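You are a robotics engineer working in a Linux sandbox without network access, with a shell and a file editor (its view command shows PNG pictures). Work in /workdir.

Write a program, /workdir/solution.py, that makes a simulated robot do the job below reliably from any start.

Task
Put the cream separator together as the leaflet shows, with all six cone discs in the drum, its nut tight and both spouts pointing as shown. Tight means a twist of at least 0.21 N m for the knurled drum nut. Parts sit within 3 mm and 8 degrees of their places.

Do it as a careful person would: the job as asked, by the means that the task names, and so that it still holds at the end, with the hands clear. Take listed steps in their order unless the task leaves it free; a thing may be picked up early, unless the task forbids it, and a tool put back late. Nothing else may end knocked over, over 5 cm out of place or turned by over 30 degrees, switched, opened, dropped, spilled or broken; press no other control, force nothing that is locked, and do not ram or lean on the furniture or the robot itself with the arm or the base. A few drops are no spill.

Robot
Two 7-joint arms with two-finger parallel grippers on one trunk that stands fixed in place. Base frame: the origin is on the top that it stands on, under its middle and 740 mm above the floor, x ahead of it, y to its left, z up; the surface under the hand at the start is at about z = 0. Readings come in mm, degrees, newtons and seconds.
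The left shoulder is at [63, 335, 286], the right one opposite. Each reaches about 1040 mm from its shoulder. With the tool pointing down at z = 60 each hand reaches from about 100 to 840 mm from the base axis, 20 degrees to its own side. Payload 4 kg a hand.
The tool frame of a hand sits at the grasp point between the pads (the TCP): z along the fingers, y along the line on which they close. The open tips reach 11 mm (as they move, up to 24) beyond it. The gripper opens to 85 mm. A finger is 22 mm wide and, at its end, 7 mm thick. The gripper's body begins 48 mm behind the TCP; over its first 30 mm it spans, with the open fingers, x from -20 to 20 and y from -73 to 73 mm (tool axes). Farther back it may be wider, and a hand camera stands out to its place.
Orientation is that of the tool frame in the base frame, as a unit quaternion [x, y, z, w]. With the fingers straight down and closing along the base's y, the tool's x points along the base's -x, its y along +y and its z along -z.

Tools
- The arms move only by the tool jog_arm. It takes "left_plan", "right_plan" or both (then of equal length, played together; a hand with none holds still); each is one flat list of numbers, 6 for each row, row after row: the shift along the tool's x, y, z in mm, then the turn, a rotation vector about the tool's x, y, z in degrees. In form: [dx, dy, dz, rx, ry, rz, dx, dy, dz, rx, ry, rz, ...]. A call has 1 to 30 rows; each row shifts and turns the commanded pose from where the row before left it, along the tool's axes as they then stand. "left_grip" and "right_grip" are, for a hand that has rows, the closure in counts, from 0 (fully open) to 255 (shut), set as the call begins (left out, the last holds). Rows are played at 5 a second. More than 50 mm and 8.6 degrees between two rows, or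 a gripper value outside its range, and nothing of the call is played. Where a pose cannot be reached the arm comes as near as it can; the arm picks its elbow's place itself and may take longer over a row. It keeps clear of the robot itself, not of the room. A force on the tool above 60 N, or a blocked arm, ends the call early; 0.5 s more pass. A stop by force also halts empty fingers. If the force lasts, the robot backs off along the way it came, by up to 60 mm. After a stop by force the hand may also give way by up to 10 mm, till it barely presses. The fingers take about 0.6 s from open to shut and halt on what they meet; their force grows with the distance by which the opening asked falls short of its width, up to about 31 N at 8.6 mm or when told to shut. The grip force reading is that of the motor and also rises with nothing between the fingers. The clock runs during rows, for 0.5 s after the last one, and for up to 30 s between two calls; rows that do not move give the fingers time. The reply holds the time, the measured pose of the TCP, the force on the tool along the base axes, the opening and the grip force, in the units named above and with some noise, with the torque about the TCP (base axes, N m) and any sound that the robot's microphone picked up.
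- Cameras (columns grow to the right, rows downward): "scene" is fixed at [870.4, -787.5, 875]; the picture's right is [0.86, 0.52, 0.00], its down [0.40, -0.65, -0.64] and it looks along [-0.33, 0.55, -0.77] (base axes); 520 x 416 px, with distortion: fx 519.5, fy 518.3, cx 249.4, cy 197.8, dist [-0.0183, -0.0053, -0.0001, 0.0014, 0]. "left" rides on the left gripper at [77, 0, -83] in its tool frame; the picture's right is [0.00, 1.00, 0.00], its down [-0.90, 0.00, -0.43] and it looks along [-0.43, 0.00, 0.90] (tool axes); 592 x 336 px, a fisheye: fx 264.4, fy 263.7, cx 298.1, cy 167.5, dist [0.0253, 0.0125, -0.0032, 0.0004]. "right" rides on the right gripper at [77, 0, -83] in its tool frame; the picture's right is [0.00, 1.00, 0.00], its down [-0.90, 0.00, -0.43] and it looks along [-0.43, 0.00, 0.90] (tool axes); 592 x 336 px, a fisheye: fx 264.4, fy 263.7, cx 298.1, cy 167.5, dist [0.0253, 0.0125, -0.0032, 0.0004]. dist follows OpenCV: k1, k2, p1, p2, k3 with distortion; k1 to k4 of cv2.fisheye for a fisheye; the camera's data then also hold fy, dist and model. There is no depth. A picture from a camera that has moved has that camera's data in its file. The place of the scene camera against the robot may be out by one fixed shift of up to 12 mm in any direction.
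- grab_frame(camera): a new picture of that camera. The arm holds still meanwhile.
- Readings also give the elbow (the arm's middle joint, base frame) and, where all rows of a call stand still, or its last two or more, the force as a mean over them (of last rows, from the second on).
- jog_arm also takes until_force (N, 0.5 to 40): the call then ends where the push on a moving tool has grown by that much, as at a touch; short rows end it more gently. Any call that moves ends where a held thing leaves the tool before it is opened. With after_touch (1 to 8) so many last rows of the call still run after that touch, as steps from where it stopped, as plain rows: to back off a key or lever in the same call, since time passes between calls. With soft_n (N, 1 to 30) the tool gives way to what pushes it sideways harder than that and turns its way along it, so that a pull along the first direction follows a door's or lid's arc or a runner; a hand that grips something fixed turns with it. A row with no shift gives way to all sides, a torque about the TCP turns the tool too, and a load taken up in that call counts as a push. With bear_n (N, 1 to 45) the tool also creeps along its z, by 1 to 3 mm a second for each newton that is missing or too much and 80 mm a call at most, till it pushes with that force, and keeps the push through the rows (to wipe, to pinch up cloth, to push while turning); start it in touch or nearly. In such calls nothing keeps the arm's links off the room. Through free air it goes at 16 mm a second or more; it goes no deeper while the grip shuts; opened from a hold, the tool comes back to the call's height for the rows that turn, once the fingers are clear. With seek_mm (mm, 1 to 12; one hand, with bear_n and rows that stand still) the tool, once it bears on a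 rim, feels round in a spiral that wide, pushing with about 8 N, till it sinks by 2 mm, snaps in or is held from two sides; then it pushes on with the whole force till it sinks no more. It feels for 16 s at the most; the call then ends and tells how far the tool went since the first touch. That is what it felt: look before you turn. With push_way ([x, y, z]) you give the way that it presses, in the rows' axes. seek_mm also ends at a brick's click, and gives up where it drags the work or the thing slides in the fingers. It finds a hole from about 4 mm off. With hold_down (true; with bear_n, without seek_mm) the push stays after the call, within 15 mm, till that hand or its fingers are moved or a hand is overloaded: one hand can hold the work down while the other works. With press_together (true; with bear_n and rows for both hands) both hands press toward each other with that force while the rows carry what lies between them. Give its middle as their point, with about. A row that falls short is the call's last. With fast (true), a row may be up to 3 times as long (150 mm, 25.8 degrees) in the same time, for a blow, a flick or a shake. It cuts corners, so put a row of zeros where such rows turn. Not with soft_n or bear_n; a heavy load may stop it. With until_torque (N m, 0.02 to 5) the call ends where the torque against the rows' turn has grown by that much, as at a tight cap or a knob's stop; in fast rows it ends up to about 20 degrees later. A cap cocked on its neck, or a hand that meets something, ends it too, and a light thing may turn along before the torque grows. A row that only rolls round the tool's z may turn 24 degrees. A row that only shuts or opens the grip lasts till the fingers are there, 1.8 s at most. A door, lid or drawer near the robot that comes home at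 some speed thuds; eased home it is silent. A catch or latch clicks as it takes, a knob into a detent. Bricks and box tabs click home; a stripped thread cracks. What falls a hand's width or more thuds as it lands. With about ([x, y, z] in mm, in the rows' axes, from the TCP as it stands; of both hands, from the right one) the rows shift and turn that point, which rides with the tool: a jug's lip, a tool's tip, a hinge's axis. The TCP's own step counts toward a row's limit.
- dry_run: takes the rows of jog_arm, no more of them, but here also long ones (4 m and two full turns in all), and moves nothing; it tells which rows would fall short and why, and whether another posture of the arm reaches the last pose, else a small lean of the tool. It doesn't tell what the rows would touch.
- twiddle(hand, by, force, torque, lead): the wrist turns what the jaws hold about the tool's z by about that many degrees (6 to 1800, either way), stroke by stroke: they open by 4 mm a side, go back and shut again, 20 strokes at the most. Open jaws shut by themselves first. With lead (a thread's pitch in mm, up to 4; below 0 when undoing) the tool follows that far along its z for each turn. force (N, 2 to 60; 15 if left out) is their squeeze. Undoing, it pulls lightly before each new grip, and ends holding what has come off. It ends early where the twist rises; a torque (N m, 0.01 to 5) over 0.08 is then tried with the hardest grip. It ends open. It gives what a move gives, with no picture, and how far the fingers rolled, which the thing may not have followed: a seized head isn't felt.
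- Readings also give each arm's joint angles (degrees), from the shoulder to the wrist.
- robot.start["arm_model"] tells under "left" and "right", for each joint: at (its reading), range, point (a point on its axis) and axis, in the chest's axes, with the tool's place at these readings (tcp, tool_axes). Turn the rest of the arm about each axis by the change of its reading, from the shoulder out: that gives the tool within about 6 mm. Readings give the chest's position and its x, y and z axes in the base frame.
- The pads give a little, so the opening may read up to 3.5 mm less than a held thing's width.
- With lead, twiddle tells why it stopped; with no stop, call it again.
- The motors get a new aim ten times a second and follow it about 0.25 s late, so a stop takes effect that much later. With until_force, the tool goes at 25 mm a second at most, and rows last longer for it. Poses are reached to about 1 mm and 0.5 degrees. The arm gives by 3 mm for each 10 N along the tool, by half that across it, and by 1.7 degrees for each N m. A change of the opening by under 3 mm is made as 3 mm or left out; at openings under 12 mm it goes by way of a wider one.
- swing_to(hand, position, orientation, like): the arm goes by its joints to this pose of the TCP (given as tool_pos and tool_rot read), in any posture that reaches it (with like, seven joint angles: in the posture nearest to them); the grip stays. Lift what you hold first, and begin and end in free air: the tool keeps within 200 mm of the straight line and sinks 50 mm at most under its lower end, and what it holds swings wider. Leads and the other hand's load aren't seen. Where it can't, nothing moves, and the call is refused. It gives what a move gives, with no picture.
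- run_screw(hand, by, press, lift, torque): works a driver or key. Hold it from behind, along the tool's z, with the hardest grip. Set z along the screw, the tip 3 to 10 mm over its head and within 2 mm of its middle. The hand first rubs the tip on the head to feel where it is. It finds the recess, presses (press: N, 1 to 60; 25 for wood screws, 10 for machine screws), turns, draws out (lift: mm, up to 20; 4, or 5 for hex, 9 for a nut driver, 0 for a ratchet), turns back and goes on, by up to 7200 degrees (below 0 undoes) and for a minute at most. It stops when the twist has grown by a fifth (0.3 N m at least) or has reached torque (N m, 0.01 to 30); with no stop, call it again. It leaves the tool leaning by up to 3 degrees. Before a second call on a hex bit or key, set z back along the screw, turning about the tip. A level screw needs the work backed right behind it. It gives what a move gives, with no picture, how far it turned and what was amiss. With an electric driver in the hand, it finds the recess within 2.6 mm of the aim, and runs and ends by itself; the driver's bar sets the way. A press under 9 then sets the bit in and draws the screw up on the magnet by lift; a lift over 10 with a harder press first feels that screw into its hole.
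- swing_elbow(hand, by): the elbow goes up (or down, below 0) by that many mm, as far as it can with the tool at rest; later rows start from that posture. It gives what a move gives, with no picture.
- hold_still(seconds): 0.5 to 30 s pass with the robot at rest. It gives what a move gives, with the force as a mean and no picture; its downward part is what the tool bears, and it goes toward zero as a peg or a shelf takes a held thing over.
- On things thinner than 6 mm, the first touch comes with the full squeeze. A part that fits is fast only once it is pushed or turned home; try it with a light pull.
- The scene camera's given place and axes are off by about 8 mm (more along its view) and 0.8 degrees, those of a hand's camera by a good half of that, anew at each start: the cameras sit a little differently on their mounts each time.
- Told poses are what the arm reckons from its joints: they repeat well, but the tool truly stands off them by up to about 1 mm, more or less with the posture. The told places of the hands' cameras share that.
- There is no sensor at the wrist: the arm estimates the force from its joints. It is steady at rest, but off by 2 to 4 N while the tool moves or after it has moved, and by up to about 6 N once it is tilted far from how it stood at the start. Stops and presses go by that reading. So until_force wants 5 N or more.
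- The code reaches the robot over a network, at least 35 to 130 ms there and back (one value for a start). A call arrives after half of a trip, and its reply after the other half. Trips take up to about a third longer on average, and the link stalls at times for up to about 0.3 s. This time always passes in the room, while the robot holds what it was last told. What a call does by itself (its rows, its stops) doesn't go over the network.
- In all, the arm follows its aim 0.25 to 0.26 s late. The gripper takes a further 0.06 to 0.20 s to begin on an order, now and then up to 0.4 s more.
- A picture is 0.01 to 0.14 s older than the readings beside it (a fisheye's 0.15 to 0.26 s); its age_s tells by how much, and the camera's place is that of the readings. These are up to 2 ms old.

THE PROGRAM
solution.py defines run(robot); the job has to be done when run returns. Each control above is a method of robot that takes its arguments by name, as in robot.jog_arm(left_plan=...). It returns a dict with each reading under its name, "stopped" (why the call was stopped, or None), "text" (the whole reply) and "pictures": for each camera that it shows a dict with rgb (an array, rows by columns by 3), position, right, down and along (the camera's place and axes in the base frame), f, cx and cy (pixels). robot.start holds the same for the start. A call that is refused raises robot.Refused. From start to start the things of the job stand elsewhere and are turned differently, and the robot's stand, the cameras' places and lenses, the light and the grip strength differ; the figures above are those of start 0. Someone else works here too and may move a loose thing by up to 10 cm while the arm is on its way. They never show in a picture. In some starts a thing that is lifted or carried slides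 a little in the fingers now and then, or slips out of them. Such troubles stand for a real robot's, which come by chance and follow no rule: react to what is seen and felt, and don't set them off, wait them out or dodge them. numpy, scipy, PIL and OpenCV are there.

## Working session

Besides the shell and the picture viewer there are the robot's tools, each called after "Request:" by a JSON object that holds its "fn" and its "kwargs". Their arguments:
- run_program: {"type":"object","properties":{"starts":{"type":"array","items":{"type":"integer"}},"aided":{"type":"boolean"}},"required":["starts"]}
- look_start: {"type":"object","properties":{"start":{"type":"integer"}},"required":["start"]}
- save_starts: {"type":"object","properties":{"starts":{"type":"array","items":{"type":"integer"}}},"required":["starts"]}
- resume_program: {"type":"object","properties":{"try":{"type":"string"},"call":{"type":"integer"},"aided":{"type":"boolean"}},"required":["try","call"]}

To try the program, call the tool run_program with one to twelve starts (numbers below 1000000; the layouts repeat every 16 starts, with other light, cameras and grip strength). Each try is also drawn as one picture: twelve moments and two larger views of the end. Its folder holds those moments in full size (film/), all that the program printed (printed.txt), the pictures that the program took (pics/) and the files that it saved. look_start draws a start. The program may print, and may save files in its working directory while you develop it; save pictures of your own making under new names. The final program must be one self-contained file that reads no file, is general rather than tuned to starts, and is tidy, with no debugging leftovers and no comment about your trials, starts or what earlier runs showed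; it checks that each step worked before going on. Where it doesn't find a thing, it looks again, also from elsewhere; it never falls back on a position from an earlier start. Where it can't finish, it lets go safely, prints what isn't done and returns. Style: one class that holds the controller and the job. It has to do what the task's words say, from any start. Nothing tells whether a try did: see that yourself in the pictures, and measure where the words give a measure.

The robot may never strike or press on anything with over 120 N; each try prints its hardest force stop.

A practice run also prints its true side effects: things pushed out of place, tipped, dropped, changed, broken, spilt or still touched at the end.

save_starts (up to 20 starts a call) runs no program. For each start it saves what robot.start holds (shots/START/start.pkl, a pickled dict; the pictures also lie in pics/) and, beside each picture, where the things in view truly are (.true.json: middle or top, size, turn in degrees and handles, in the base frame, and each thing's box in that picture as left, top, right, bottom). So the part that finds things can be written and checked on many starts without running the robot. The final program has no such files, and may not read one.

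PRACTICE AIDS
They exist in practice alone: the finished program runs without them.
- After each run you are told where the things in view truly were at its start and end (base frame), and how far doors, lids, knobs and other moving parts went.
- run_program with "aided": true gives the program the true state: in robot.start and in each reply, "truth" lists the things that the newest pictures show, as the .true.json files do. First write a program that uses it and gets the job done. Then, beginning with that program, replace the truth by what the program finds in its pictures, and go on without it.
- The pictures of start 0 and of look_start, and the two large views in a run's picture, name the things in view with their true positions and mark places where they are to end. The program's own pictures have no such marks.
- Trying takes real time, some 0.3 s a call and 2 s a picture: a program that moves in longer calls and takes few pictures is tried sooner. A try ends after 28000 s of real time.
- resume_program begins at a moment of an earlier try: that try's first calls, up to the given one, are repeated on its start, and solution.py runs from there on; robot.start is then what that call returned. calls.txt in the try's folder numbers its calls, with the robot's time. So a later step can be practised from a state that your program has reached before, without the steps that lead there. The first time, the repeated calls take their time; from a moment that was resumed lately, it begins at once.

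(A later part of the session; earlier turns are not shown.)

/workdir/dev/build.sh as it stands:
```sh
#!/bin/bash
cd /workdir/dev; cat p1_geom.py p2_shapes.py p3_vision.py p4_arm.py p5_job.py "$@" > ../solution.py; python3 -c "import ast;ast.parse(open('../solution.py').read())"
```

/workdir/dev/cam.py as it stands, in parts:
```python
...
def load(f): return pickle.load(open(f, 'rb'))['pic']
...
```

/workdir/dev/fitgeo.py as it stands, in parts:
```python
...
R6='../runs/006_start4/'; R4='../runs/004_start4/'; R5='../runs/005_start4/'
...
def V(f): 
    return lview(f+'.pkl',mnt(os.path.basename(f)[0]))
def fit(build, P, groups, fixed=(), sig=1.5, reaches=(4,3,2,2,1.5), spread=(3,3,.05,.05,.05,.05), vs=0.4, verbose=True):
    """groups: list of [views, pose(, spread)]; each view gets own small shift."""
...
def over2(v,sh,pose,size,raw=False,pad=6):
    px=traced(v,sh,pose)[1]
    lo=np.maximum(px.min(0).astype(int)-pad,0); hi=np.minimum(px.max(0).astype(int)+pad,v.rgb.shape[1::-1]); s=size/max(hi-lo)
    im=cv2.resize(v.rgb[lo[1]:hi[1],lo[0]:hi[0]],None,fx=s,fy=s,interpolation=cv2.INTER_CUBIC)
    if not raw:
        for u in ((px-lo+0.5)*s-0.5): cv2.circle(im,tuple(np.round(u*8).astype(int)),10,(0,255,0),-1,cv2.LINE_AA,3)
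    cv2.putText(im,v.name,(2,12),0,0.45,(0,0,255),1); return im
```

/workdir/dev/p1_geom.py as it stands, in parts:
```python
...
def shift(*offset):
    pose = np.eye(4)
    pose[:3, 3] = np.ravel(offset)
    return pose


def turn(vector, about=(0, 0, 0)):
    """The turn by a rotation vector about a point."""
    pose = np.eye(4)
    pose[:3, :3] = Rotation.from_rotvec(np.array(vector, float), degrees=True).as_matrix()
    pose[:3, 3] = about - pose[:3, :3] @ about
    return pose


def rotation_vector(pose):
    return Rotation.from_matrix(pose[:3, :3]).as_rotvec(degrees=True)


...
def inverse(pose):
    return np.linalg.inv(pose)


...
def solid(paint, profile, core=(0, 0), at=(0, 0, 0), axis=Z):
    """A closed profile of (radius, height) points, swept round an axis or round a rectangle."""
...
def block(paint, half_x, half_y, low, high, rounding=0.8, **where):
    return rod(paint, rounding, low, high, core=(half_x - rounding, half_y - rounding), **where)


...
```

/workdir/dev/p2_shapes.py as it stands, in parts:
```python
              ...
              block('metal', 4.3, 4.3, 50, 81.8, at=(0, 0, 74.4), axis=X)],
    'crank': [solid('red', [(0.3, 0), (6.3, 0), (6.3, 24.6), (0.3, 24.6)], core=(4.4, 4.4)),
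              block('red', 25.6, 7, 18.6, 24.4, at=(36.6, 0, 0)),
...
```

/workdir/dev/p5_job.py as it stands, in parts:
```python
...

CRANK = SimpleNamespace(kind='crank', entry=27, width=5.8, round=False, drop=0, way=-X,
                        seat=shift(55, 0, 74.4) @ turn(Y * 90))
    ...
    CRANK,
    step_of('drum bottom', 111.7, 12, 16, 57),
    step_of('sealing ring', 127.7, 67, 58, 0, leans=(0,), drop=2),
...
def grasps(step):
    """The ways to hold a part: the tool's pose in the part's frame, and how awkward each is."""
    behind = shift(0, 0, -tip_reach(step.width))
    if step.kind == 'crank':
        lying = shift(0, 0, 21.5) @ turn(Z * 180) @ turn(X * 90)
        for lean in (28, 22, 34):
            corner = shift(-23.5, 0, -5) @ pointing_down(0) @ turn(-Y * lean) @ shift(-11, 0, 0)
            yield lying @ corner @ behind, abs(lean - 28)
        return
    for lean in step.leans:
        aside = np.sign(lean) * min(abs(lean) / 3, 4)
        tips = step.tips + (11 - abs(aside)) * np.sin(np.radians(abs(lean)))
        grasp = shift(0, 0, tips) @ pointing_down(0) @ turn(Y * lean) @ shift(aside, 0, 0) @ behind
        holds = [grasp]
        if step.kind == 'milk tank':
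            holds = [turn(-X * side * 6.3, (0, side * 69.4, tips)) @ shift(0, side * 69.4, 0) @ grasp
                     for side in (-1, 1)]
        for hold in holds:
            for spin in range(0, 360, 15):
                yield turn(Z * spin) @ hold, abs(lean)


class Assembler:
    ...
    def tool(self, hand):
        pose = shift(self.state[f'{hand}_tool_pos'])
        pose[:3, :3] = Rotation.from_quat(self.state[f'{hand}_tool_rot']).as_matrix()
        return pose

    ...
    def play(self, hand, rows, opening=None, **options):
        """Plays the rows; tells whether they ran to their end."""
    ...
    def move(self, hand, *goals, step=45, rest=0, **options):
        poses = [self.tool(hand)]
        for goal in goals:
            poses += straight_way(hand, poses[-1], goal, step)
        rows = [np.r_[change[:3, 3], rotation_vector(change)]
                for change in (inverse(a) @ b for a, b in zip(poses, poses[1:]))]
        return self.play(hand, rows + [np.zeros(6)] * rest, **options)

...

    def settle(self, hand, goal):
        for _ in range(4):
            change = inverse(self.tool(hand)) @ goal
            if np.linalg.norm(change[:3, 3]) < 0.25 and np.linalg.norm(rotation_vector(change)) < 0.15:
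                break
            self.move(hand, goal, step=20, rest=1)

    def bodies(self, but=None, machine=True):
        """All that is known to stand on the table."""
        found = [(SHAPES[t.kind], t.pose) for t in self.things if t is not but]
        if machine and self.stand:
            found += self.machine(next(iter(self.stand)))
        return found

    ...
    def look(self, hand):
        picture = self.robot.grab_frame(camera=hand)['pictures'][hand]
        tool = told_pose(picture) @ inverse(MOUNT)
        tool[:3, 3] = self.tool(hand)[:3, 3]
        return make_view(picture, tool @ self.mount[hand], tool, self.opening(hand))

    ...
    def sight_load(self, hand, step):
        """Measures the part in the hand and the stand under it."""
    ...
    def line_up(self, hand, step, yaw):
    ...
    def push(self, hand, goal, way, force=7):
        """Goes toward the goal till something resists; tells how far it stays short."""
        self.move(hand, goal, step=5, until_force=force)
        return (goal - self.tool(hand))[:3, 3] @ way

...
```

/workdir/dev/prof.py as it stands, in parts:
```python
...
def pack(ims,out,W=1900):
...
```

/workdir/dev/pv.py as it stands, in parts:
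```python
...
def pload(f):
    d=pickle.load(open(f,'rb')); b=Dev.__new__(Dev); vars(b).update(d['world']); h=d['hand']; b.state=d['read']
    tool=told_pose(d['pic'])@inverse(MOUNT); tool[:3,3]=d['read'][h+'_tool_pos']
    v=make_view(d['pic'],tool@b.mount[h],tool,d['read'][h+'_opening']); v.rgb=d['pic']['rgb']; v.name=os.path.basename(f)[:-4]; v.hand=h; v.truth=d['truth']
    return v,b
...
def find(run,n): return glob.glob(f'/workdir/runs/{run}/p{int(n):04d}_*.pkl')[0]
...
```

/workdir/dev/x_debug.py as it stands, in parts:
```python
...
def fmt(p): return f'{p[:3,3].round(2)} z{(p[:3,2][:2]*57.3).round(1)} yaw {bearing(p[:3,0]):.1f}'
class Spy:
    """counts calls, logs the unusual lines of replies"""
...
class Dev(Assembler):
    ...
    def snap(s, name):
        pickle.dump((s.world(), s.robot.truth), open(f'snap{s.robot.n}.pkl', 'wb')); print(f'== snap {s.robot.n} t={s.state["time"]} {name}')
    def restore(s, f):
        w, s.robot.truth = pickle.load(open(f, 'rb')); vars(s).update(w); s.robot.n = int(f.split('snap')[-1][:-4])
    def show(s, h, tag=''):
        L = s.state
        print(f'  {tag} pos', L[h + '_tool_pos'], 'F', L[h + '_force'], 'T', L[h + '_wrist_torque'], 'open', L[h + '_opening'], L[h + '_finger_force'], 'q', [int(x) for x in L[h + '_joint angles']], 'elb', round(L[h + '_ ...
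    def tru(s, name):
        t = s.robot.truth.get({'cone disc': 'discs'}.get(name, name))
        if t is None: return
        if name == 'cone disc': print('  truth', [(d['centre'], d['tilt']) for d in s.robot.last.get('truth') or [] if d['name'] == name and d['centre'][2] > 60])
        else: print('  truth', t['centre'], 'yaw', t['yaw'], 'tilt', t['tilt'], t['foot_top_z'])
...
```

View /workdir/start0/pics/000_scene.png

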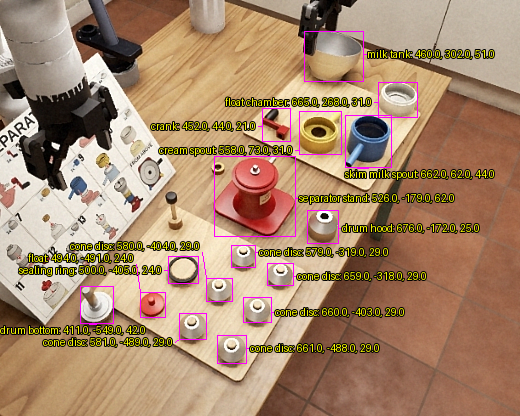

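```bash
cd /workdir; ls runs/009_start4 runs/004_start4 runs/007_start0; cat dev/pv.py dev/lab.py dev/mock.py; cat dev/g_left.py; cat runs/009_start4/printed.txt
```

```text
runs/004_start4:
cal_l.npy
cal_r.npy
calls.txt
film.png
l_all_a.pkl
l_all_b.pkl
l_blue_a.pkl
l_blue_b.pkl
l_cham_a.pkl
l_cham_b.pkl
l_crank_a.pkl
l_crank_b.pkl
l_spouts_b.pkl
l_stand_a.pkl
l_stand_b.pkl
l_stand_c.pkl
l_stand_d.pkl
l_tank_a.pkl
l_tank_b.pkl
l_yell_a.pkl
printed.txt
r_all_a.pkl
r_all_b.pkl
r_bott_a.pkl
r_bott_b.pkl
r_crank_b.pkl
r_disc_a.pkl
r_disc_b.pkl
r_hood_a.pkl
r_hood_b.pkl
r_nut_a.pkl
r_ring_a.pkl
r_ring_b.pkl
r_stand_a.pkl
r_stand_b.pkl
r_stand_c.pkl
r_stand_d.pkl
r_stand_e.pkl
r_tap_a.pkl
r_tap_b.pkl
solution.py

runs/007_start0:
calls.txt
film
film.png
l_cal0.pkl
l_cal1.pkl
l_cal2.pkl
l_over0.pkl
l_over1.pkl
pics
printed.txt
r_cal0.pkl
r_cal1.pkl
r_cal2.pkl
r_over0.pkl
r_over1.pkl
solution.py

runs/009_start4:
calls.txt
film
film.png
p0002_l_over.pkl
p0004_l_over.pkl
p0007_r_over.pkl
p0009_r_over.pkl
p0011_r_cal.pkl
p0013_r_cal.pkl
p0015_r_cal.pkl
p0018_l_cal.pkl
p0020_l_cal.pkl
p0022_l_cal.pkl
p0024_l_crank.pkl
p0037_l_crank.pkl
p0039_l_crank.pkl
p0044_l_crank.pkl
p0046_l_crank.pkl
pics
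printed.txt
snap22.pkl
snap37.pkl
snap44.pkl
snap46.pkl
solution.py
"""pv.py run n1 n2 ...: saved pictures with the program's belief at that time (before the fit) or of the next picture (+)"""
import sys, glob, pickle, os
exec(''.join(open('/workdir/dev/'+f).read() for f in ('p1_geom.py','p2_shapes.py','p3_vision.py','p4_arm.py','p5_job.py','x_debug.py')))
from prof import pack
def pload(f):
    d=pickle.load(open(f,'rb')); b=Dev.__new__(Dev); vars(b).update(d['world']); h=d['hand']; b.state=d['read']
    tool=told_pose(d['pic'])@inverse(MOUNT); tool[:3,3]=d['read'][h+'_tool_pos']
    v=make_view(d['pic'],tool@b.mount[h],tool,d['read'][h+'_opening']); v.rgb=d['pic']['rgb']; v.name=os.path.basename(f)[:-4]; v.hand=h; v.truth=d['truth']
    return v,b
def draw(v,bodies,crop=(148,20,448,320),s=2.1,cols=None):
    im=cv2.resize(v.rgb[crop[1]:crop[3],crop[0]:crop[2]],None,fx=s,fy=s,interpolation=cv2.INTER_CUBIC)
    for i,(sh,p) in enumerate(bodies):
        px=traced(v,sh,p,[b for j,b in enumerate(bodies) if j!=i])[1]
        for u in ((px-crop[:2]+0.5)*s-0.5): cv2.circle(im,tuple(np.round(u*8).astype(int)),7,(cols[i] if cols else (0,255,0)),-1,cv2.LINE_AA,3)
    cv2.putText(im,v.name,(2,14),0,0.5,(0,0,255),2); return im
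def belief(v,b):
    B=b.bodies(machine=False)+(b.machine(v.hand) if v.hand in b.stand else []); c=[(0,255,0)]*len(B)
    if b.load: B.append((SHAPES[b.load.kind],v.tool@b.load.held)); c.append((0,255,255))
    return B,c
def find(run,n): return glob.glob(f'/workdir/runs/{run}/p{int(n):04d}_*.pkl')[0]
if __name__=='__main__':
    run=sys.argv[1]; ims=[]; full='full' in sys.argv; raw='raw' in sys.argv
    for a in sys.argv[2:]:
        if a in('full','raw'): continue
        if ':' in a: run,a=a.split(':')
        v,b=pload(find(run,a)); B,c=belief(v,b)
        ims.append(draw(v,[] if raw else B,cols=c,**(dict(crop=(0,0,592,336),s=1.6) if full else {})))
    pack(ims,'/workdir/v/a.png')
import pickle, glob, os, sys, numpy as np, cv2
exec(''.join(open(os.path.join(os.path.dirname(os.path.abspath(__file__)), f)).read() for f in ('p1_geom.py', 'p2_shapes.py', 'p3_vision.py')))
from prof import pack
from cam import save
def lview(f, mount=MOUNT):
    d = pickle.load(open(f, 'rb')); h = d.get('hand') or {'l': 'left', 'r': 'right'}[os.path.basename(f)[0]]
    tool = told_pose(d['pic']) @ inverse(MOUNT); tool[:3, 3] = d['read'][h + '_tool_pos']
    v = make_view(d['pic'], tool @ mount, tool, d['read'][h + '_opening']); v.rgb = d['pic']['rgb']; v.name = os.path.basename(f)[:-4]; v.truth = d.get('truth'); v.hand = h
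    return v
def overlay(v, bodies, s=3, pad=15, others=(), size=None, text=''):
    px = [traced(v, sh, p, others)[1] for sh, p in bodies]; px = np.vstack(px)
    if not len(px): return np.zeros((50, 50, 3), np.uint8)
    lo = np.maximum(px.min(0).astype(int) - pad, 0); hi = np.minimum(px.max(0).astype(int) + pad, v.rgb.shape[1::-1])
    if size: s = size / max(hi - lo)
    im = cv2.resize(v.rgb[lo[1]:hi[1], lo[0]:hi[0]], None, fx=s, fy=s, interpolation=cv2.INTER_CUBIC)
    for u in ((px - lo + 0.5) * s - 0.5): cv2.circle(im, tuple(np.round(u * 8).astype(int)), 8, (0, 255, 0), -1, cv2.LINE_AA, 3)
    cv2.putText(im, text or getattr(v, 'name', ''), (2, 12), 0, 0.45, (0, 0, 255), 1)
    return im
def at(x, y, z, yaw=0): return shift(x, y, z) @ turn(Z * yaw)
def fmt(p): return f'{p[:3,3].round(2)} tilt {tilt_of(p):.1f} yaw {bearing(p[:3,0]):.1f}'
"""kinematic stand-in: catches crashes only"""
import sys, os, pickle, glob, numpy as np
from scipy.spatial.transform import Rotation
G={}; exec(compile(open('/workdir/solution.py').read(),'solution.py','exec'),G)
class Mock:
    Refused=type('Refused',(Exception,),{})
    def __init__(s,d):
        s.s=pickle.load(open('/workdir/shots/4/start.pkl','rb')); s.pic={h:pickle.load(open(f'{d}/{h[0]}_over0.pkl','rb'))['pic'] for h in('left','right')}
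        s.s['truth']=[t for f in glob.glob(d+'/?_over*.pkl') for t in pickle.load(open(f,'rb'))['truth']]; s.s.update(stopped=None,text=''); s.start=dict(s.s); s.rows=0
    def pose(s,h):
        p=G['shift'](s.s[h+'_tool_pos']); p[:3,:3]=Rotation.from_quat(s.s[h+'_tool_rot']).as_matrix(); return p
    def jog_arm(s,**k):
        for h in('left','right'):
            if h+'_plan' in k:
                p=s.pose(h); R=np.reshape(k[h+'_plan'],(-1,6)); assert len(R)<=30
                for r in R:
                    assert np.linalg.norm(r[:3])<=50 and (np.linalg.norm(r[3:])<=8.6 or np.linalg.norm(r[3:5])<1e-6 and abs(r[5])<=24),r
                    p=p@G['motion'](r)
                    if G['slack'](h,p)<-2: print('slack',h,round(G['slack'](h,p)),p[:3,3].round())
                s.s[h+'_tool_pos']=list(p[:3,3]); s.s[h+'_tool_rot']=Rotation.from_matrix(p[:3,:3]).as_quat(); s.s['time']+=.2*len(R)+.6
                if h+'_grip' in k: s.s[h+'_opening']=85.3-.3345*k[h+'_grip']
        return dict(s.s)
    def grab_frame(s,camera):
        P=dict(s.pic[camera]); c=s.pose(camera)@G['MOUNT']; P.update(position=c[:3,3],right=c[:3,0],down=c[:3,1],along=c[:3,2],rgb=np.full_like(P['rgb'],128))
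        return dict(s.s,pictures={camera:P})
    def swing_to(s,hand,position,orientation,**k): s.s[hand+'_tool_pos']=position; s.s[hand+'_tool_rot']=orientation; return dict(s.s)
    def __getattr__(s,n): return lambda **k: dict(s.s)
G['mount_from_pads']=lambda v:G['MOUNT']; G['slide']=lambda v,sh,p,o,*a,**k:-np.linalg.norm(o,axis=1)
os.makedirs('/tmp/mock',exist_ok=True); os.chdir('/tmp/mock'); G['run'](Mock('/workdir/runs/006_start4'))
from fitgeo import *
ims=[]
def go(build,P,G,fixed=(),pick=None,size=420,n=2):
    for i in range(n): P=fit(build,P,G,fixed=fixed,vs=.6,verbose=i==n-1,reaches=(4,3,2,1.5))
    vs=[(v,g[1]) for g in G for v in g[0]]
    for i in pick: v,p=vs[i]; ims.append(over2(v,build(**P),shift(v.d)@p,size))
def sp(c,yaw,off): return at(*(np.array(c)+apply(turn(Z*yaw),off)),yaw)
blue=sp((632,171,10),38,(13.5,19,0))@turn(Z*230); yel=sp((527,180,10),138,(-13.5,19,0))@turn(Z*310)
crank=shift(423+27,149-34.5,21)@turn(Z*-2)@turn(-X*90)@turn(Z*180)
L=lambda n,*a:[V(R6+f'{n}{i}') for i in range(3)]+[V(R4+x) for x in a]
def b(hw,hl,sq,aw,a0,a1,ax,hx,hr,h1,h2,h3,hr0,hr3):
    return [solid('red',[(0.1,0),(hw-sq,0),(hw-sq,hl),(0.1,hl)],core=(sq,sq)) if 0 else block('red',hw,hw,0,hl,rounding=1), block('black',sq,sq,-.01,hl+.01,rounding=.2), block('red',(ax-11)/2,aw,a0,a1,at=((ax+11)/2,0,0)),
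      solid('black',[(0,a1),(hr0,a1),(hr,h1),(hr,h2),(hr3,h3),(0,h3)],at=(hx,0,0))]
go(b,dict(hw=11,hl=25,sq=4.8,aw=7,a0=18,a1=25,ax=62,hx=55,hr=10.5,h1=31,h2=64,h3=69,hr0=6,hr3=6),[[L('l_crank','l_crank_a','l_crank_b','r_crank_b'),crank,(3,3,.3,1,1,3)]],pick=[0,1,2,3,4])
def cupb(R,H,zs,rl,ri,zi,rw): return [(rw,0),(R,0),(R,zs),(rl,zs),(rl,H),(ri,H),(ri,zi),(rw,zi)]
def pipeb(pr,pz,px,ps): return rod('x',pr,0,np.hypot(px-42,ps),at=(42,0,pz),axis=(px-42,0,-ps))
def b(R,H,zs,rl,ri,zi,rw,pr,pz,px,ps): return [solid('x',cupb(R,H,zs,rl,ri,zi,rw)),pipeb(pr,pz,px,ps)]
go(b,dict(R=43.5,H=68,zs=61,rl=39,ri=35,zi=54,rw=40,pr=6.5,pz=42,px=102,ps=12),[[L('l_blue','l_blue_a','l_blue_b','l_spouts_b'),blue,(3,3,.1,.05,.05,2)]],pick=[0,2,4],n=3)
def b(R,H,zs,rl,ri,zi,rw,pr,pz,px,ps,f0,f1,fr): return [solid('x',cupb(R,H,zs,rl,ri,zi,rw)+[(rw,f0),(fr,f1),(fr,f1-2),(rw,f0-2)]),pipeb(pr,pz,px,ps)]
go(b,dict(R=43.5,H=42,zs=35,rl=39,ri=35,zi=28,rw=40,pr=6.5,pz=20,px=102,ps=12,f0=16,f1=24,fr=17),[[L('l_yellow','l_yell_a','l_spouts_b'),yel,(3,3,.1,.05,.05,2)]],pick=[0,2,3],n=3)
def b(R,H,zs,rl,ri,zi,rw,f0,f1,r0,r1): return [solid('x',cupb(R,H,zs,rl,ri,zi,rw)+[(rw,f0),(r1,f0),(r1,f1),(r0,f1),(r0,f0),(0,f0),(0,f0-2),(rw,f0-2)])]
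go(b,dict(R=43.5,H=42,zs=35,rl=39,ri=35,zi=28,rw=40,f0=12,f1=17,r0=23.5,r1=27),[[L('l_chamber','l_cham_a','l_cham_b'),at(653,369,10)]],pick=[0,2,4])
pack(ims,'../v/a.png')
0.6619466586822512 [520.3  -85.47   0.24] z[ 0. -0.] yaw 90.1
0.6294600612707081 [519.95 -86.55   0.18] z[-0. -0.] yaw 89.8
== snap 22 t=48.1 calibrated
  locate 0.49 [448.55 114.06  20.98] z[ 1.8 57.3] yaw 178.2 moved [-0.2  0.5 -0. ] p0024_l_crank
  settle [-0.8  0.4  0.1] -> [-0.99  0.26  0.53] [-0.22  0.02  0.  ] 4
  settle [ 0.  -0.1 -0.2] -> [-0.69  0.46 -0.07] [0.04 0.38 0.06] 4
  picked pos [427.9, 137.0, 75.4] F [-0.4, -0.7, -3.3] T [0.21, 0.14, -0.27] open 7.9 25.8 q [24, 49, 7, 83, -13, 75, -10] elb 0
== snap 37 t=64.9 picked
  sight [0.41 0.66] held d [-0.58 -1.1  -0.65] [-0.   1.1  0.2] stand d [0.62 0.35 0.13] open 7.9 p0039_l_crank
  settle [-2.   0.6 -1.5] -> [ 0.1   0.29 -0.11] [-0.09 -0.2   0.15] 4
  lined pos [499.6, 23.8, 52.8] F [-0.3, 1.7, -2.9] T [-0.24, -0.19, -0.21] open 7.9 25.1 q [98, 72, 54, 125, -24, -21, -58] elb -113
== snap 44 t=72.6 lined
   ![45] stopped in row 5 (left hand): the force on the tool changed by as much as was asked; the commanded pose now lies on the row's line, as far along as the tool got
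short 31.689863968654507
  pushed pos [499.1, 13.2, 52.7] F [0.2, 2.0, -2.8] T [-0.25, -0.13, -0.24] open 7.9 25.2 q [99, 72, 55, 123, -24, -18, -57] elb -115
  truth [521.0, 27.0, 47.0] yaw 89.0 tilt 1 [9.0, 86.0]
== snap 46 t=74.2 pushed
```

```bash
cd /workdir/dev; python3 pv.py 009_start4 24 37 44 46 raw; cat fitgeo.py prof.py
```

```text
from lab import *
from scipy.spatial import cKDTree
R6='../runs/006_start4/'; R4='../runs/004_start4/'; R5='../runs/005_start4/'
def mnt(h):
    f=f'mount4_{h}.npy'
    if os.path.exists(f): return np.load(f)
    x=np.load(f'../runs/004_start4/cal_{h}.npy'); return MOUNT@shift(x[:3])@turn(x[3:6])
def V(f): 
    return lview(f+'.pkl',mnt(os.path.basename(f)[0]))
def fit(build, P, groups, fixed=(), sig=1.5, reaches=(4,3,2,2,1.5), spread=(3,3,.05,.05,.05,.05), vs=0.4, verbose=True):
    """groups: list of [views, pose(, spread)]; each view gets own small shift."""
    P=dict(P); P0=dict(P); names=[k for k in P if k not in fixed]
    views=[(g,v) for g,G in enumerate(groups) for v in G[0]]
    n=len(names); N=n+6*len(groups)+3*len(views)
    anchors=[G[1].copy() for G in groups]
    for g,v in views: v.d=np.zeros(3)
    for reach in reaches:
        sh=build(**P); pert=[build(**{**P,k:P[k]+0.15}) for k in names]
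        rows=[];E=[]
        for i,(g,v) in enumerate(views):
            pose=shift(v.d)@groups[g][1]
            e=edges_near(v,sh,pose,reach)
            if e is None: continue
            J=np.zeros((len(e.points),N))
            _,dirs=outline(sh,pose,v.pose[:3,3])
            for j,s2 in enumerate(pert):
                q,_=outline(s2,pose,v.pose[:3,3]); d,ix=cKDTree(q).query(e.points)
                J[:,j]=np.where(d<0.6,((q[ix]-e.points)*e.slope).sum(1)/0.15,0)
            J[:,n+6*g:n+6*g+6]=motion_rows(e,shift(pose[:3,3])); o=n+6*len(groups)+3*i; J[:,o:o+3]=e.slope
            rows.append(J);E.append(e)
        sp=np.r_[[sig/1.6]*n,np.concatenate([np.array(G[2] if len(G)>2 else spread)/1.6 for G in groups]),[vs/1.6]*3*len(views)]
        want=np.r_[[P0[k]-P[k] for k in names],np.concatenate([np.r_[a[:3,3]-G[1][:3,3],rotation_vector(a@inverse(G[1]))] for a,G in zip(anchors,groups)]),np.concatenate([-v.d for g,v in views])]
        st,sup=align(np.vstack(rows),E,reach,sp,want)
        for j,k in enumerate(names): P[k]+=st[j]
        for g,G in enumerate(groups):
            s=st[n+6*g:n+6*g+6]; G[1]=shift(s[:3])@turn(s[3:],G[1][:3,3])@G[1]
        for i,(g,v) in enumerate(views): v.d=v.d+st[n+6*len(groups)+3*i:][:3]
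    if verbose:
        print('support %.3f'%sup.mean(),' '.join(f'{k}={P[k]:.2f}' for k in P))
        for G in groups: print('  ',fmt(G[1]),' dview',np.abs([v.d for v in G[0]]).mean(0).round(2))
    return P
def show(build,P,groups,out='../v/a.png',size=600,pick=None,raw=False,W=1900):
    ims=[]; sh=build(**P); i=0
    for G in groups:
        for v in G[0]:
            if pick is None or i in pick:
                pose=shift(getattr(v,'d',np.zeros(3)))@G[1]
                ims.append(over2(v,sh,pose,size,raw))
            i+=1
    pack(ims,out,W)
def over2(v,sh,pose,size,raw=False,pad=6):
    px=traced(v,sh,pose)[1]
    lo=np.maximum(px.min(0).astype(int)-pad,0); hi=np.minimum(px.max(0).astype(int)+pad,v.rgb.shape[1::-1]); s=size/max(hi-lo)
    im=cv2.resize(v.rgb[lo[1]:hi[1],lo[0]:hi[0]],None,fx=s,fy=s,interpolation=cv2.INTER_CUBIC)
    if not raw:
        for u in ((px-lo+0.5)*s-0.5): cv2.circle(im,tuple(np.round(u*8).astype(int)),10,(0,255,0),-1,cv2.LINE_AA,3)
    cv2.putText(im,v.name,(2,12),0,0.45,(0,0,255),1); return im
from offcal import *
def cal(f):
    n=f.split('/')[-1][0]
    return fixed(load(f), np.load(f'../runs/004_start4/cal_{n}.npy')[:6])
def grid(im, x0, y0, s, flip=True, step=10):
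    im=im.copy(); h,w=im.shape[:2]
    for k in range(int(np.ceil(x0/step))*step, int(x0+w/s)+1, step):
        u=int(round((k-x0)*s)); 
        for v in range(0,h,4): im[v:v+1,min(u,w-1)]=(0,255,255)
        cv2.putText(im,str(k),(u+1,h-4),0,0.38,(0,0,255),1)
    for k in range(int(np.ceil((y0-h/s)/step))*step, int(y0)+1, step):
        v=int(round((y0-k)*s))
        im[min(v,h-1),::4]=(0,255,255); cv2.putText(im,str(k),(1,v-1),0,0.38,(0,0,255),1)
    return im
def side(P, o, x0, x1, z0, z1, s=5, ex=None):
    o=np.array(o,float)
    if ex is None:
        d=np.asarray(P['position'])-o; ex=np.cross([0,0,1],d); ex/=np.linalg.norm(ex)
    ex=np.array(ex,float)
    return grid(ortho(P,o+ex*x0+[0,0,z1],ex,[0,0,-1],int((x1-x0)*s),int((z1-z0)*s),1/s),x0,z1,s)
def top(P,o,r,s=5):
    o=np.array(o,float)
    return grid(ortho(P,o+[-r,r,0],[1,0,0],[0,-1,0],int(2*r*s),int(2*r*s),1/s),-r,r,s)
def pack(ims,out,W=1900):
    rows=[[]];w=0
    for im in ims:
        if w+im.shape[1]>W: rows.append([]);w=0
        rows[-1].append(im);w+=im.shape[1]
    R=[]
    for r in rows:
        h=max(i.shape[0] for i in r); c=np.zeros((h,W,3),np.uint8);x=0
        for i in r: c[:i.shape[0],x:x+i.shape[1]]=i;x+=i.shape[1]
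        R.append(c)
    save(out,np.vstack(R))
A='../runs/004_start4/%s.pkl'; B5='../runs/005_start4/%s.pkl'
```

View /workdir/v/a.png

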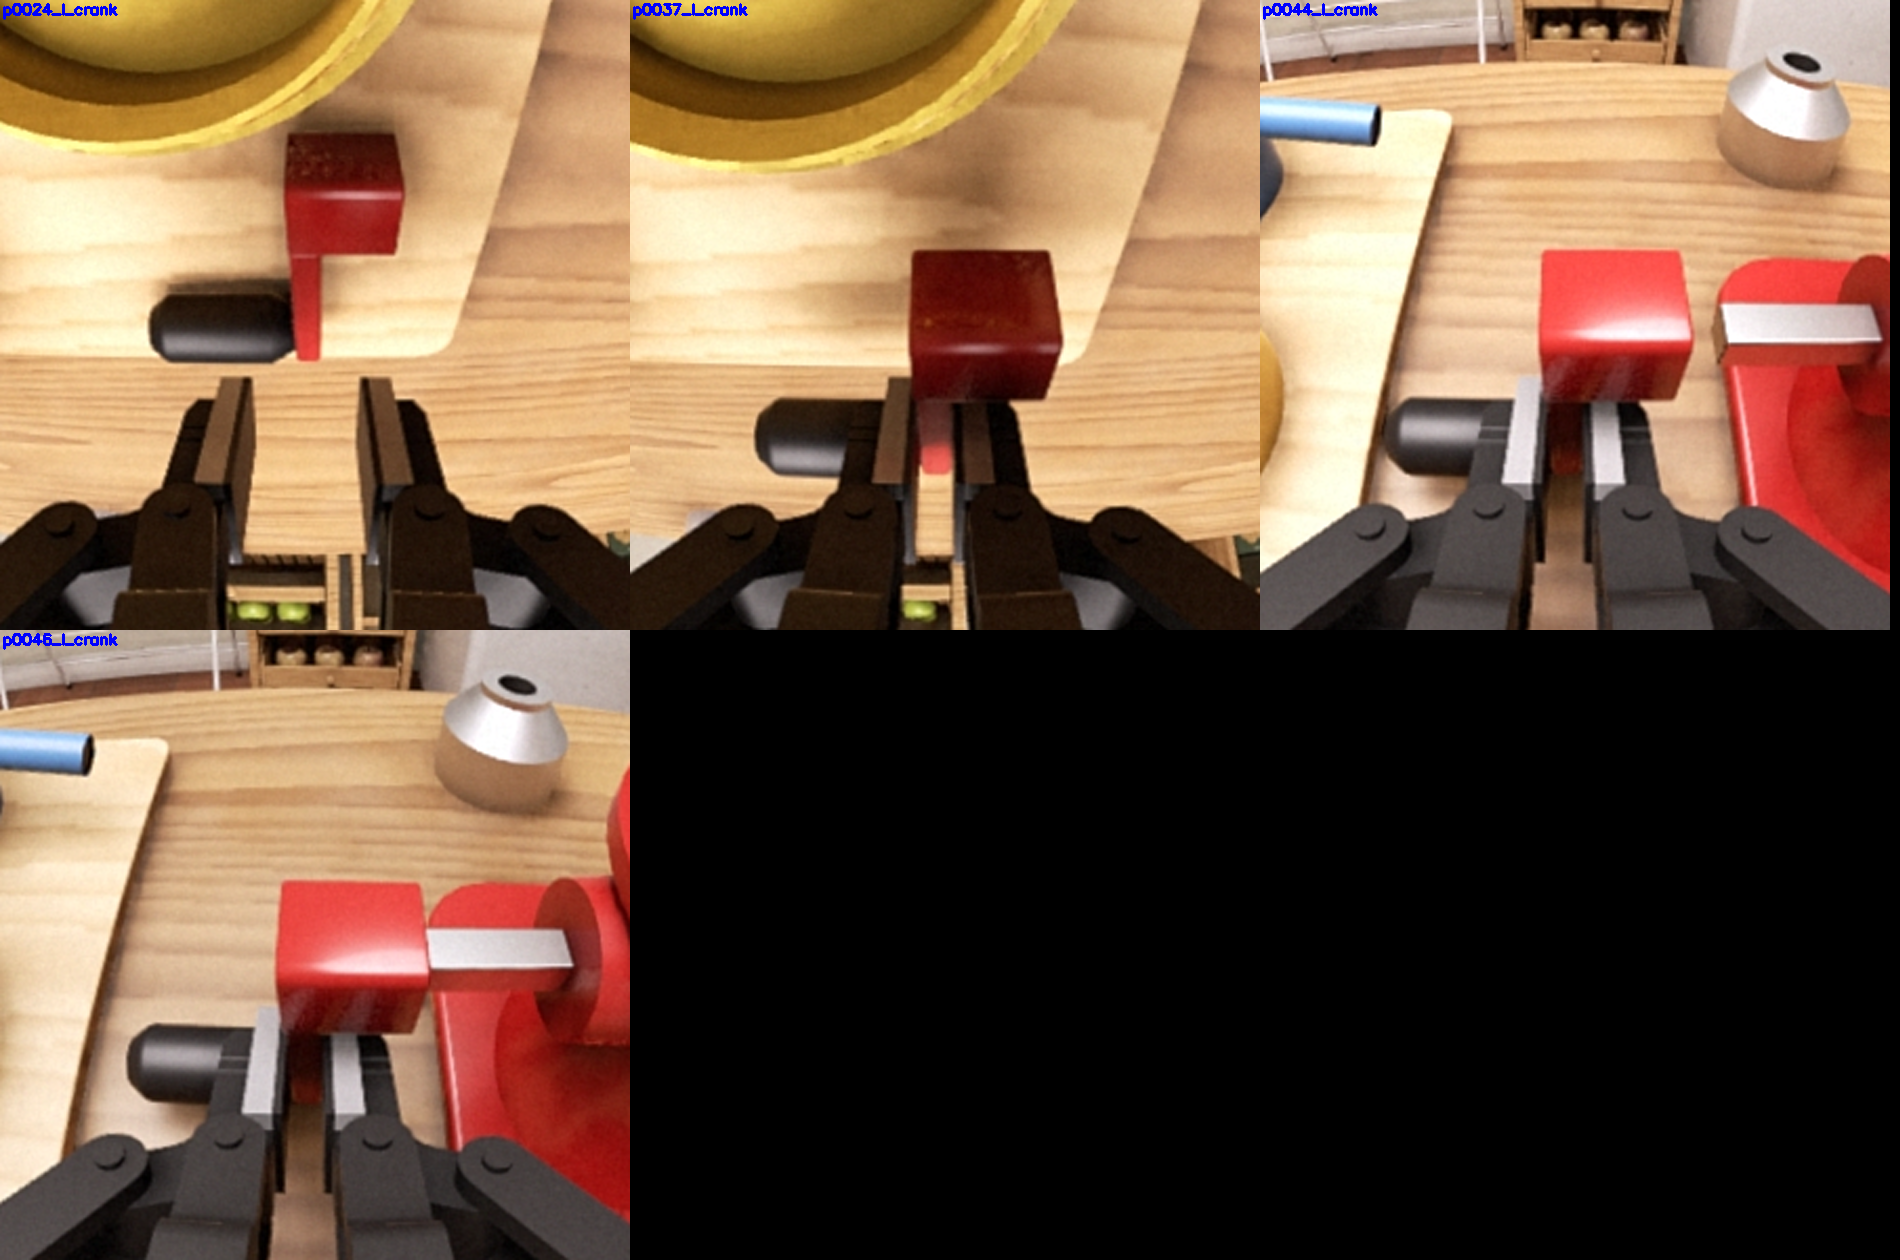

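```bash
cd /workdir/dev; cat > g_crank.py <<'E'
from fitgeo import *
import pv
ims=[]
crank=shift(423+27,149-34.5,21)@turn(Z*-2)@turn(-X*90)@turn(Z*180)
L=lambda n,*a:[V(R6+f'{n}{i}') for i in range(3)]+[V(R4+x) for x in a]
vs={n:pv.pload(pv.find('009_start4',n)) for n in (24,37,39,44,46)}
def b(hw,hl,sq,aw,a0,a1,ax,hx,hr,h1,h2,h3,hr0,hr3):
    return [block('red',hw,hw,0,hl,rounding=1.0), block('black',sq,sq,-.01,hl+.01,rounding=.2), block('red',(ax-11)/2,aw,a0,a1,at=((ax+11)/2,0,0)),
      solid('black',[(0,a1),(hr0,a1),(hr,h1),(hr,h2),(hr3,h3),(0,h3)],at=(hx,0,0))]
G=[[L('l_crank','l_crank_a','l_crank_b','r_crank_b'),crank,(3,3,.3,1,1,3)],[[vs[24][0]],crank,(3,3,.3,.3,.3,3)]]
for n in (37,44,46):
    v,bb=vs[n]; G.append([[v],v.tool@vs[37][1].load.held,(2,2,2,1.5,1.5,1.5)])
P=dict(hw=11,hl=25,sq=4.7,aw=7,a0=18.6,a1=24.6,ax=62,hx=55,hr=10.8,h1=31,h2=64,h3=69,hr0=6.5,hr3=6.5)
for i in range(3): P=fit(b,P,G,vs=.5,verbose=i==2,reaches=(4,3,2,1.5))
for g in G[2:]: print(fmt(inverse(g[0][0].tool)@shift(g[0][0].d)@g[1]))
print(fmt(vs[37][1].load.held),fmt(vs[44][1].load.held))
al=[(v,g[1]) for g in G for v in g[0]]
for i in (0,1,3,6,7,8): v,p=al[i]; ims.append(over2(v,b(**P),shift(v.d)@p,520))
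pack(ims,'../v/a.png',1600)
E
python3 g_crank.py
```

```text
support 0.548 hw=10.38 hl=24.59 sq=4.63 aw=6.82 a0=16.95 a1=24.82 ax=61.79 hx=53.98 hr=10.72 h1=31.51 h2=63.79 h3=68.95 hr0=6.57 hr3=6.68
   [448.94 114.23  20.99] tilt 89.8 yaw 178.7  dview [0.04 0.05 0.04]
   [448.5  113.97  21.02] tilt 90.0 yaw 178.3  dview [0.   0.   0.01]
   [449.65 115.48  53.78] tilt 90.1 yaw 178.1  dview [0. 0. 0.]
   [521.47   3.14  75.13] tilt 90.3 yaw -156.0  dview [0. 0. 0.]
   [520.75  -7.37  74.67] tilt 90.6 yaw -130.3  dview [0.01 0.   0.01]
[30.   20.83  8.38] tilt 89.9 yaw -179.9
[30.08 20.79  8.17] tilt 90.0 yaw -179.9
[29.81 20.6   7.9 ] tilt 88.7 yaw 179.4
[30.02 21.86  8.58] tilt 90.0 yaw -179.9 [29.45 20.77  7.93] tilt 90.0 yaw -179.7
```

View /workdir/v/a.png

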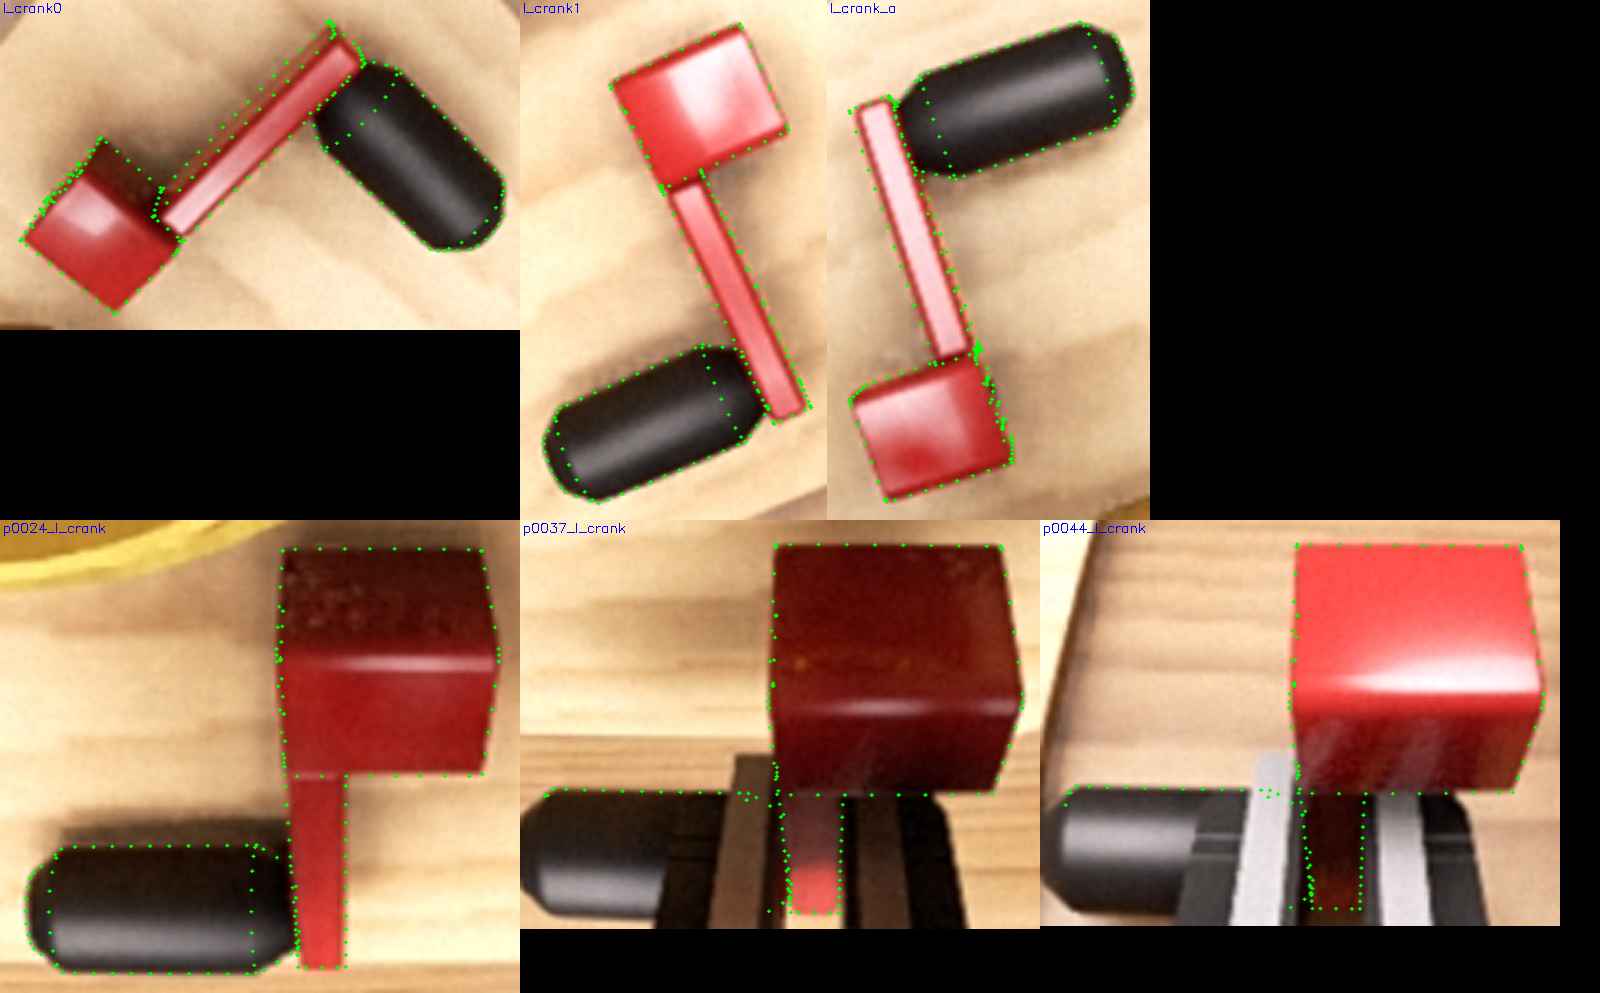

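```bash
cd /workdir/dev; python3 - <<'E'
s=open('p2_shapes.py').read()
a=s.index("    'crank': ["); b=s.index("    'drum bottom'")
s=s[:a]+"""    'crank': [block('red', 10.5, 10.5, 0, 24.7, rounding=1.3),
              block('red', 25.6, 6.8, 17, 24.8, at=(36.2, 0, 0)),
              solid('black', [(0, 24.8), (6.6, 24.8), (10.7, 31.5), (10.7, 63.8), (6.7, 69),
                              (0, 69)], at=(54, 0, 0))],
"""+s[b:]
open('p2_shapes.py','w').write(s)
s=open('p5_job.py').read()
s=s.replace("entry=27, width=5.8","entry=27, width=7.9").replace("lying = shift(0, 0, 21.5)","lying = shift(0, 0, 20.9)")
a=s.index("    def settle("); b=s.index("    def bodies(")
s=s[:a]+'''    def settle(self, hand, goal):
        for _ in range(2):
            change = inverse(self.tool(hand)) @ goal
            if np.linalg.norm(change[:3, 3]) < 0.7 and np.linalg.norm(rotation_vector(change)) < 0.6:
                break
            self.move(hand, goal, step=20, rest=1)

    def bear(self, hand, way, force, rows=None, **options):
        """Presses along the way while the rows play."""
        local = way @ self.tool(hand)[:3, :3]
        return self.play(hand, rows or [np.zeros(6)] * 3, bear_n=force, push_way=local.tolist(), **options)

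'''+s[b:]
open('p5_job.py','w').write(s)
E
cat > e8.py <<'E'
def run(robot):
    b = Dev(Spy(robot)); b.restore('/workdir/runs/009_start4/snap44.pkl'); h='left'; step=CRANK
    b.sight_load(h, step)
    goal = b.line_up(h, step, 0); b.show(h, 'lined')
    way = b.stand[h][:3, :3] @ step.way
    print('short', b.push(h, shift(way * 8) @ goal, way)); b.show(h, 'pushed'); print((b.tool(h)-goal)[:3,3], b.state['time'])
    b.bear(h, way, 8, seek_mm=3); b.show(h, 'sought'); print((b.tool(h)-goal)[:3,3], b.state['time']); b.look(h); b.tru('crank'); b.tru('separator stand')
    b.snap('sought')
E
./build.sh x_debug.py e8.py
```

```text
(no output)
```

Request:
{"fn": "resume_program", "kwargs": {"try": "009_start4", "call": 44, "aided": true}}

```text
start 4: the program ran to its end; ended at 94 s after 6 calls; force stops 0; side effects: cs crank is still touched; picture: runs/012_start4/film.png
truly, at the start (base frame, mm): separator stand middle [520.0, -75.0, 62.0], turned 90.0 degrees; crank middle [423.0, 149.0, 21.0], turned 88.0 degrees; drum bottom middle [471.0, -413.0, 52.0], turned 47.0 degrees; sealing ring middle [515.0, -321.0, 24.0], turned 90.0 degrees; cone disc middle [676.0, -406.0, 29.0], turned 90.0 degrees; cone disc middle [675.0, -321.0, 29.0], turned 90.0 degrees; cone disc middle [675.0, -236.0, 29.0], turned 90.0 degrees; cone disc middle [596.0, -406.0, 29.0], turned 90.0 degrees; cone disc middle [595.0, -321.0, 29.0], turned 90.0 degrees; cone disc middle [595.0, -236.0, 29.0], turned 90.0 degrees; drum hood middle [673.0, -75.0, 25.0], turned 31.0 degrees; skim milk spout middle [632.0, 171.0, 44.0], turned 38.0 degrees; cream spout middle [527.0, 180.0, 31.0], turned 138.0 degrees; float chamber middle [653.0, 369.0, 31.0], turned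 -144.0 degrees; float middle [410.0, -288.0, 24.0], turned 84.0 degrees; milk tank middle [446.0, 314.0, 53.0], turned 88.0 degrees
truly, at the end (base frame, mm): separator stand middle [518.0, -79.0, 62.0], turned 91.0 degrees; crank middle [516.0, -6.0, 48.0], turned 91.0 degrees; drum bottom middle [471.0, -413.0, 52.0], turned 47.0 degrees; sealing ring middle [515.0, -321.0, 24.0], turned 90.0 degrees; cone disc middle [676.0, -406.0, 29.0], turned 90.0 degrees; cone disc middle [675.0, -321.0, 29.0], turned 90.0 degrees; cone disc middle [675.0, -236.0, 29.0], turned 90.0 degrees; cone disc middle [596.0, -406.0, 29.0], turned 90.0 degrees; cone disc middle [595.0, -321.0, 29.0], turned 90.0 degrees; cone disc middle [595.0, -236.0, 29.0], turned 90.0 degrees; drum hood middle [673.0, -75.0, 25.0], turned 31.0 degrees; skim milk spout middle [632.0, 171.0, 44.0], turned 38.0 degrees; cream spout middle [527.0, 180.0, 31.0], turned 138.0 degrees; float chamber middle [653.0, 369.0, 31.0], turned -144.0 degrees; float middle [410.0, -288.0, 24.0], turned 84.0 degrees; milk tank middle [446.0, 314.0, 53.0], turned 88.0 degrees
  sight [0.6  0.68] held d [0.51 0.1  0.47] [-0.  -0.9 -0. ] stand d [-0.39 -0.36  0.01] open 7.9 p0045_l_crank
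  sight [0.61 0.65] held d [-0.01  0.01  0.02] [ 0. -0.  0.] stand d [ 0.07  0.08 -0.09] open 7.9 p0047_l_crank
  settle [ 0.3  0.1 -0.4] -> [ 0.3   0.06 -0.41] [ 0.48  0.16 -0.18] 0
  lined pos [499.1, 23.4, 51.9] F [1.1, 1.2, -1.5] T [-0.22, 0.06, -0.05] open 7.9 26.2 q [99, 73, 54, 125, -26, -21, -57] elb -114
short 2.960564402712124
  pushed pos [497.9, -15.7, 52.7] F [1.0, 7.1, -1.1] T [-0.37, 0.18, -0.26] open 7.9 26.1 q [103, 75, 58, 118, -29, -11, -56] elb -128
[-0.8  -5.04  0.39] 77.0
   ![49] the left tool went since the first touch: [-1.8, -4.6, 2.0]
  sought pos [496.1, -20.1, 54.7] F [-1.6, 9.6, -5.8] T [-0.23, -0.06, 0.09] open 7.9 26.2 q [99, 69, 55, 117, -31, -8, -48] elb -105
[-2.6  -9.44  2.39] 94.2
  truth [516.0, -6.0, 48.0] yaw 91.0 tilt 2 [9.0, 87.0]
  truth [518.0, -79.0, 62.0] yaw 91.0 tilt 0 [0.0, 124.0]
== snap 50 t=94.2 sought
```

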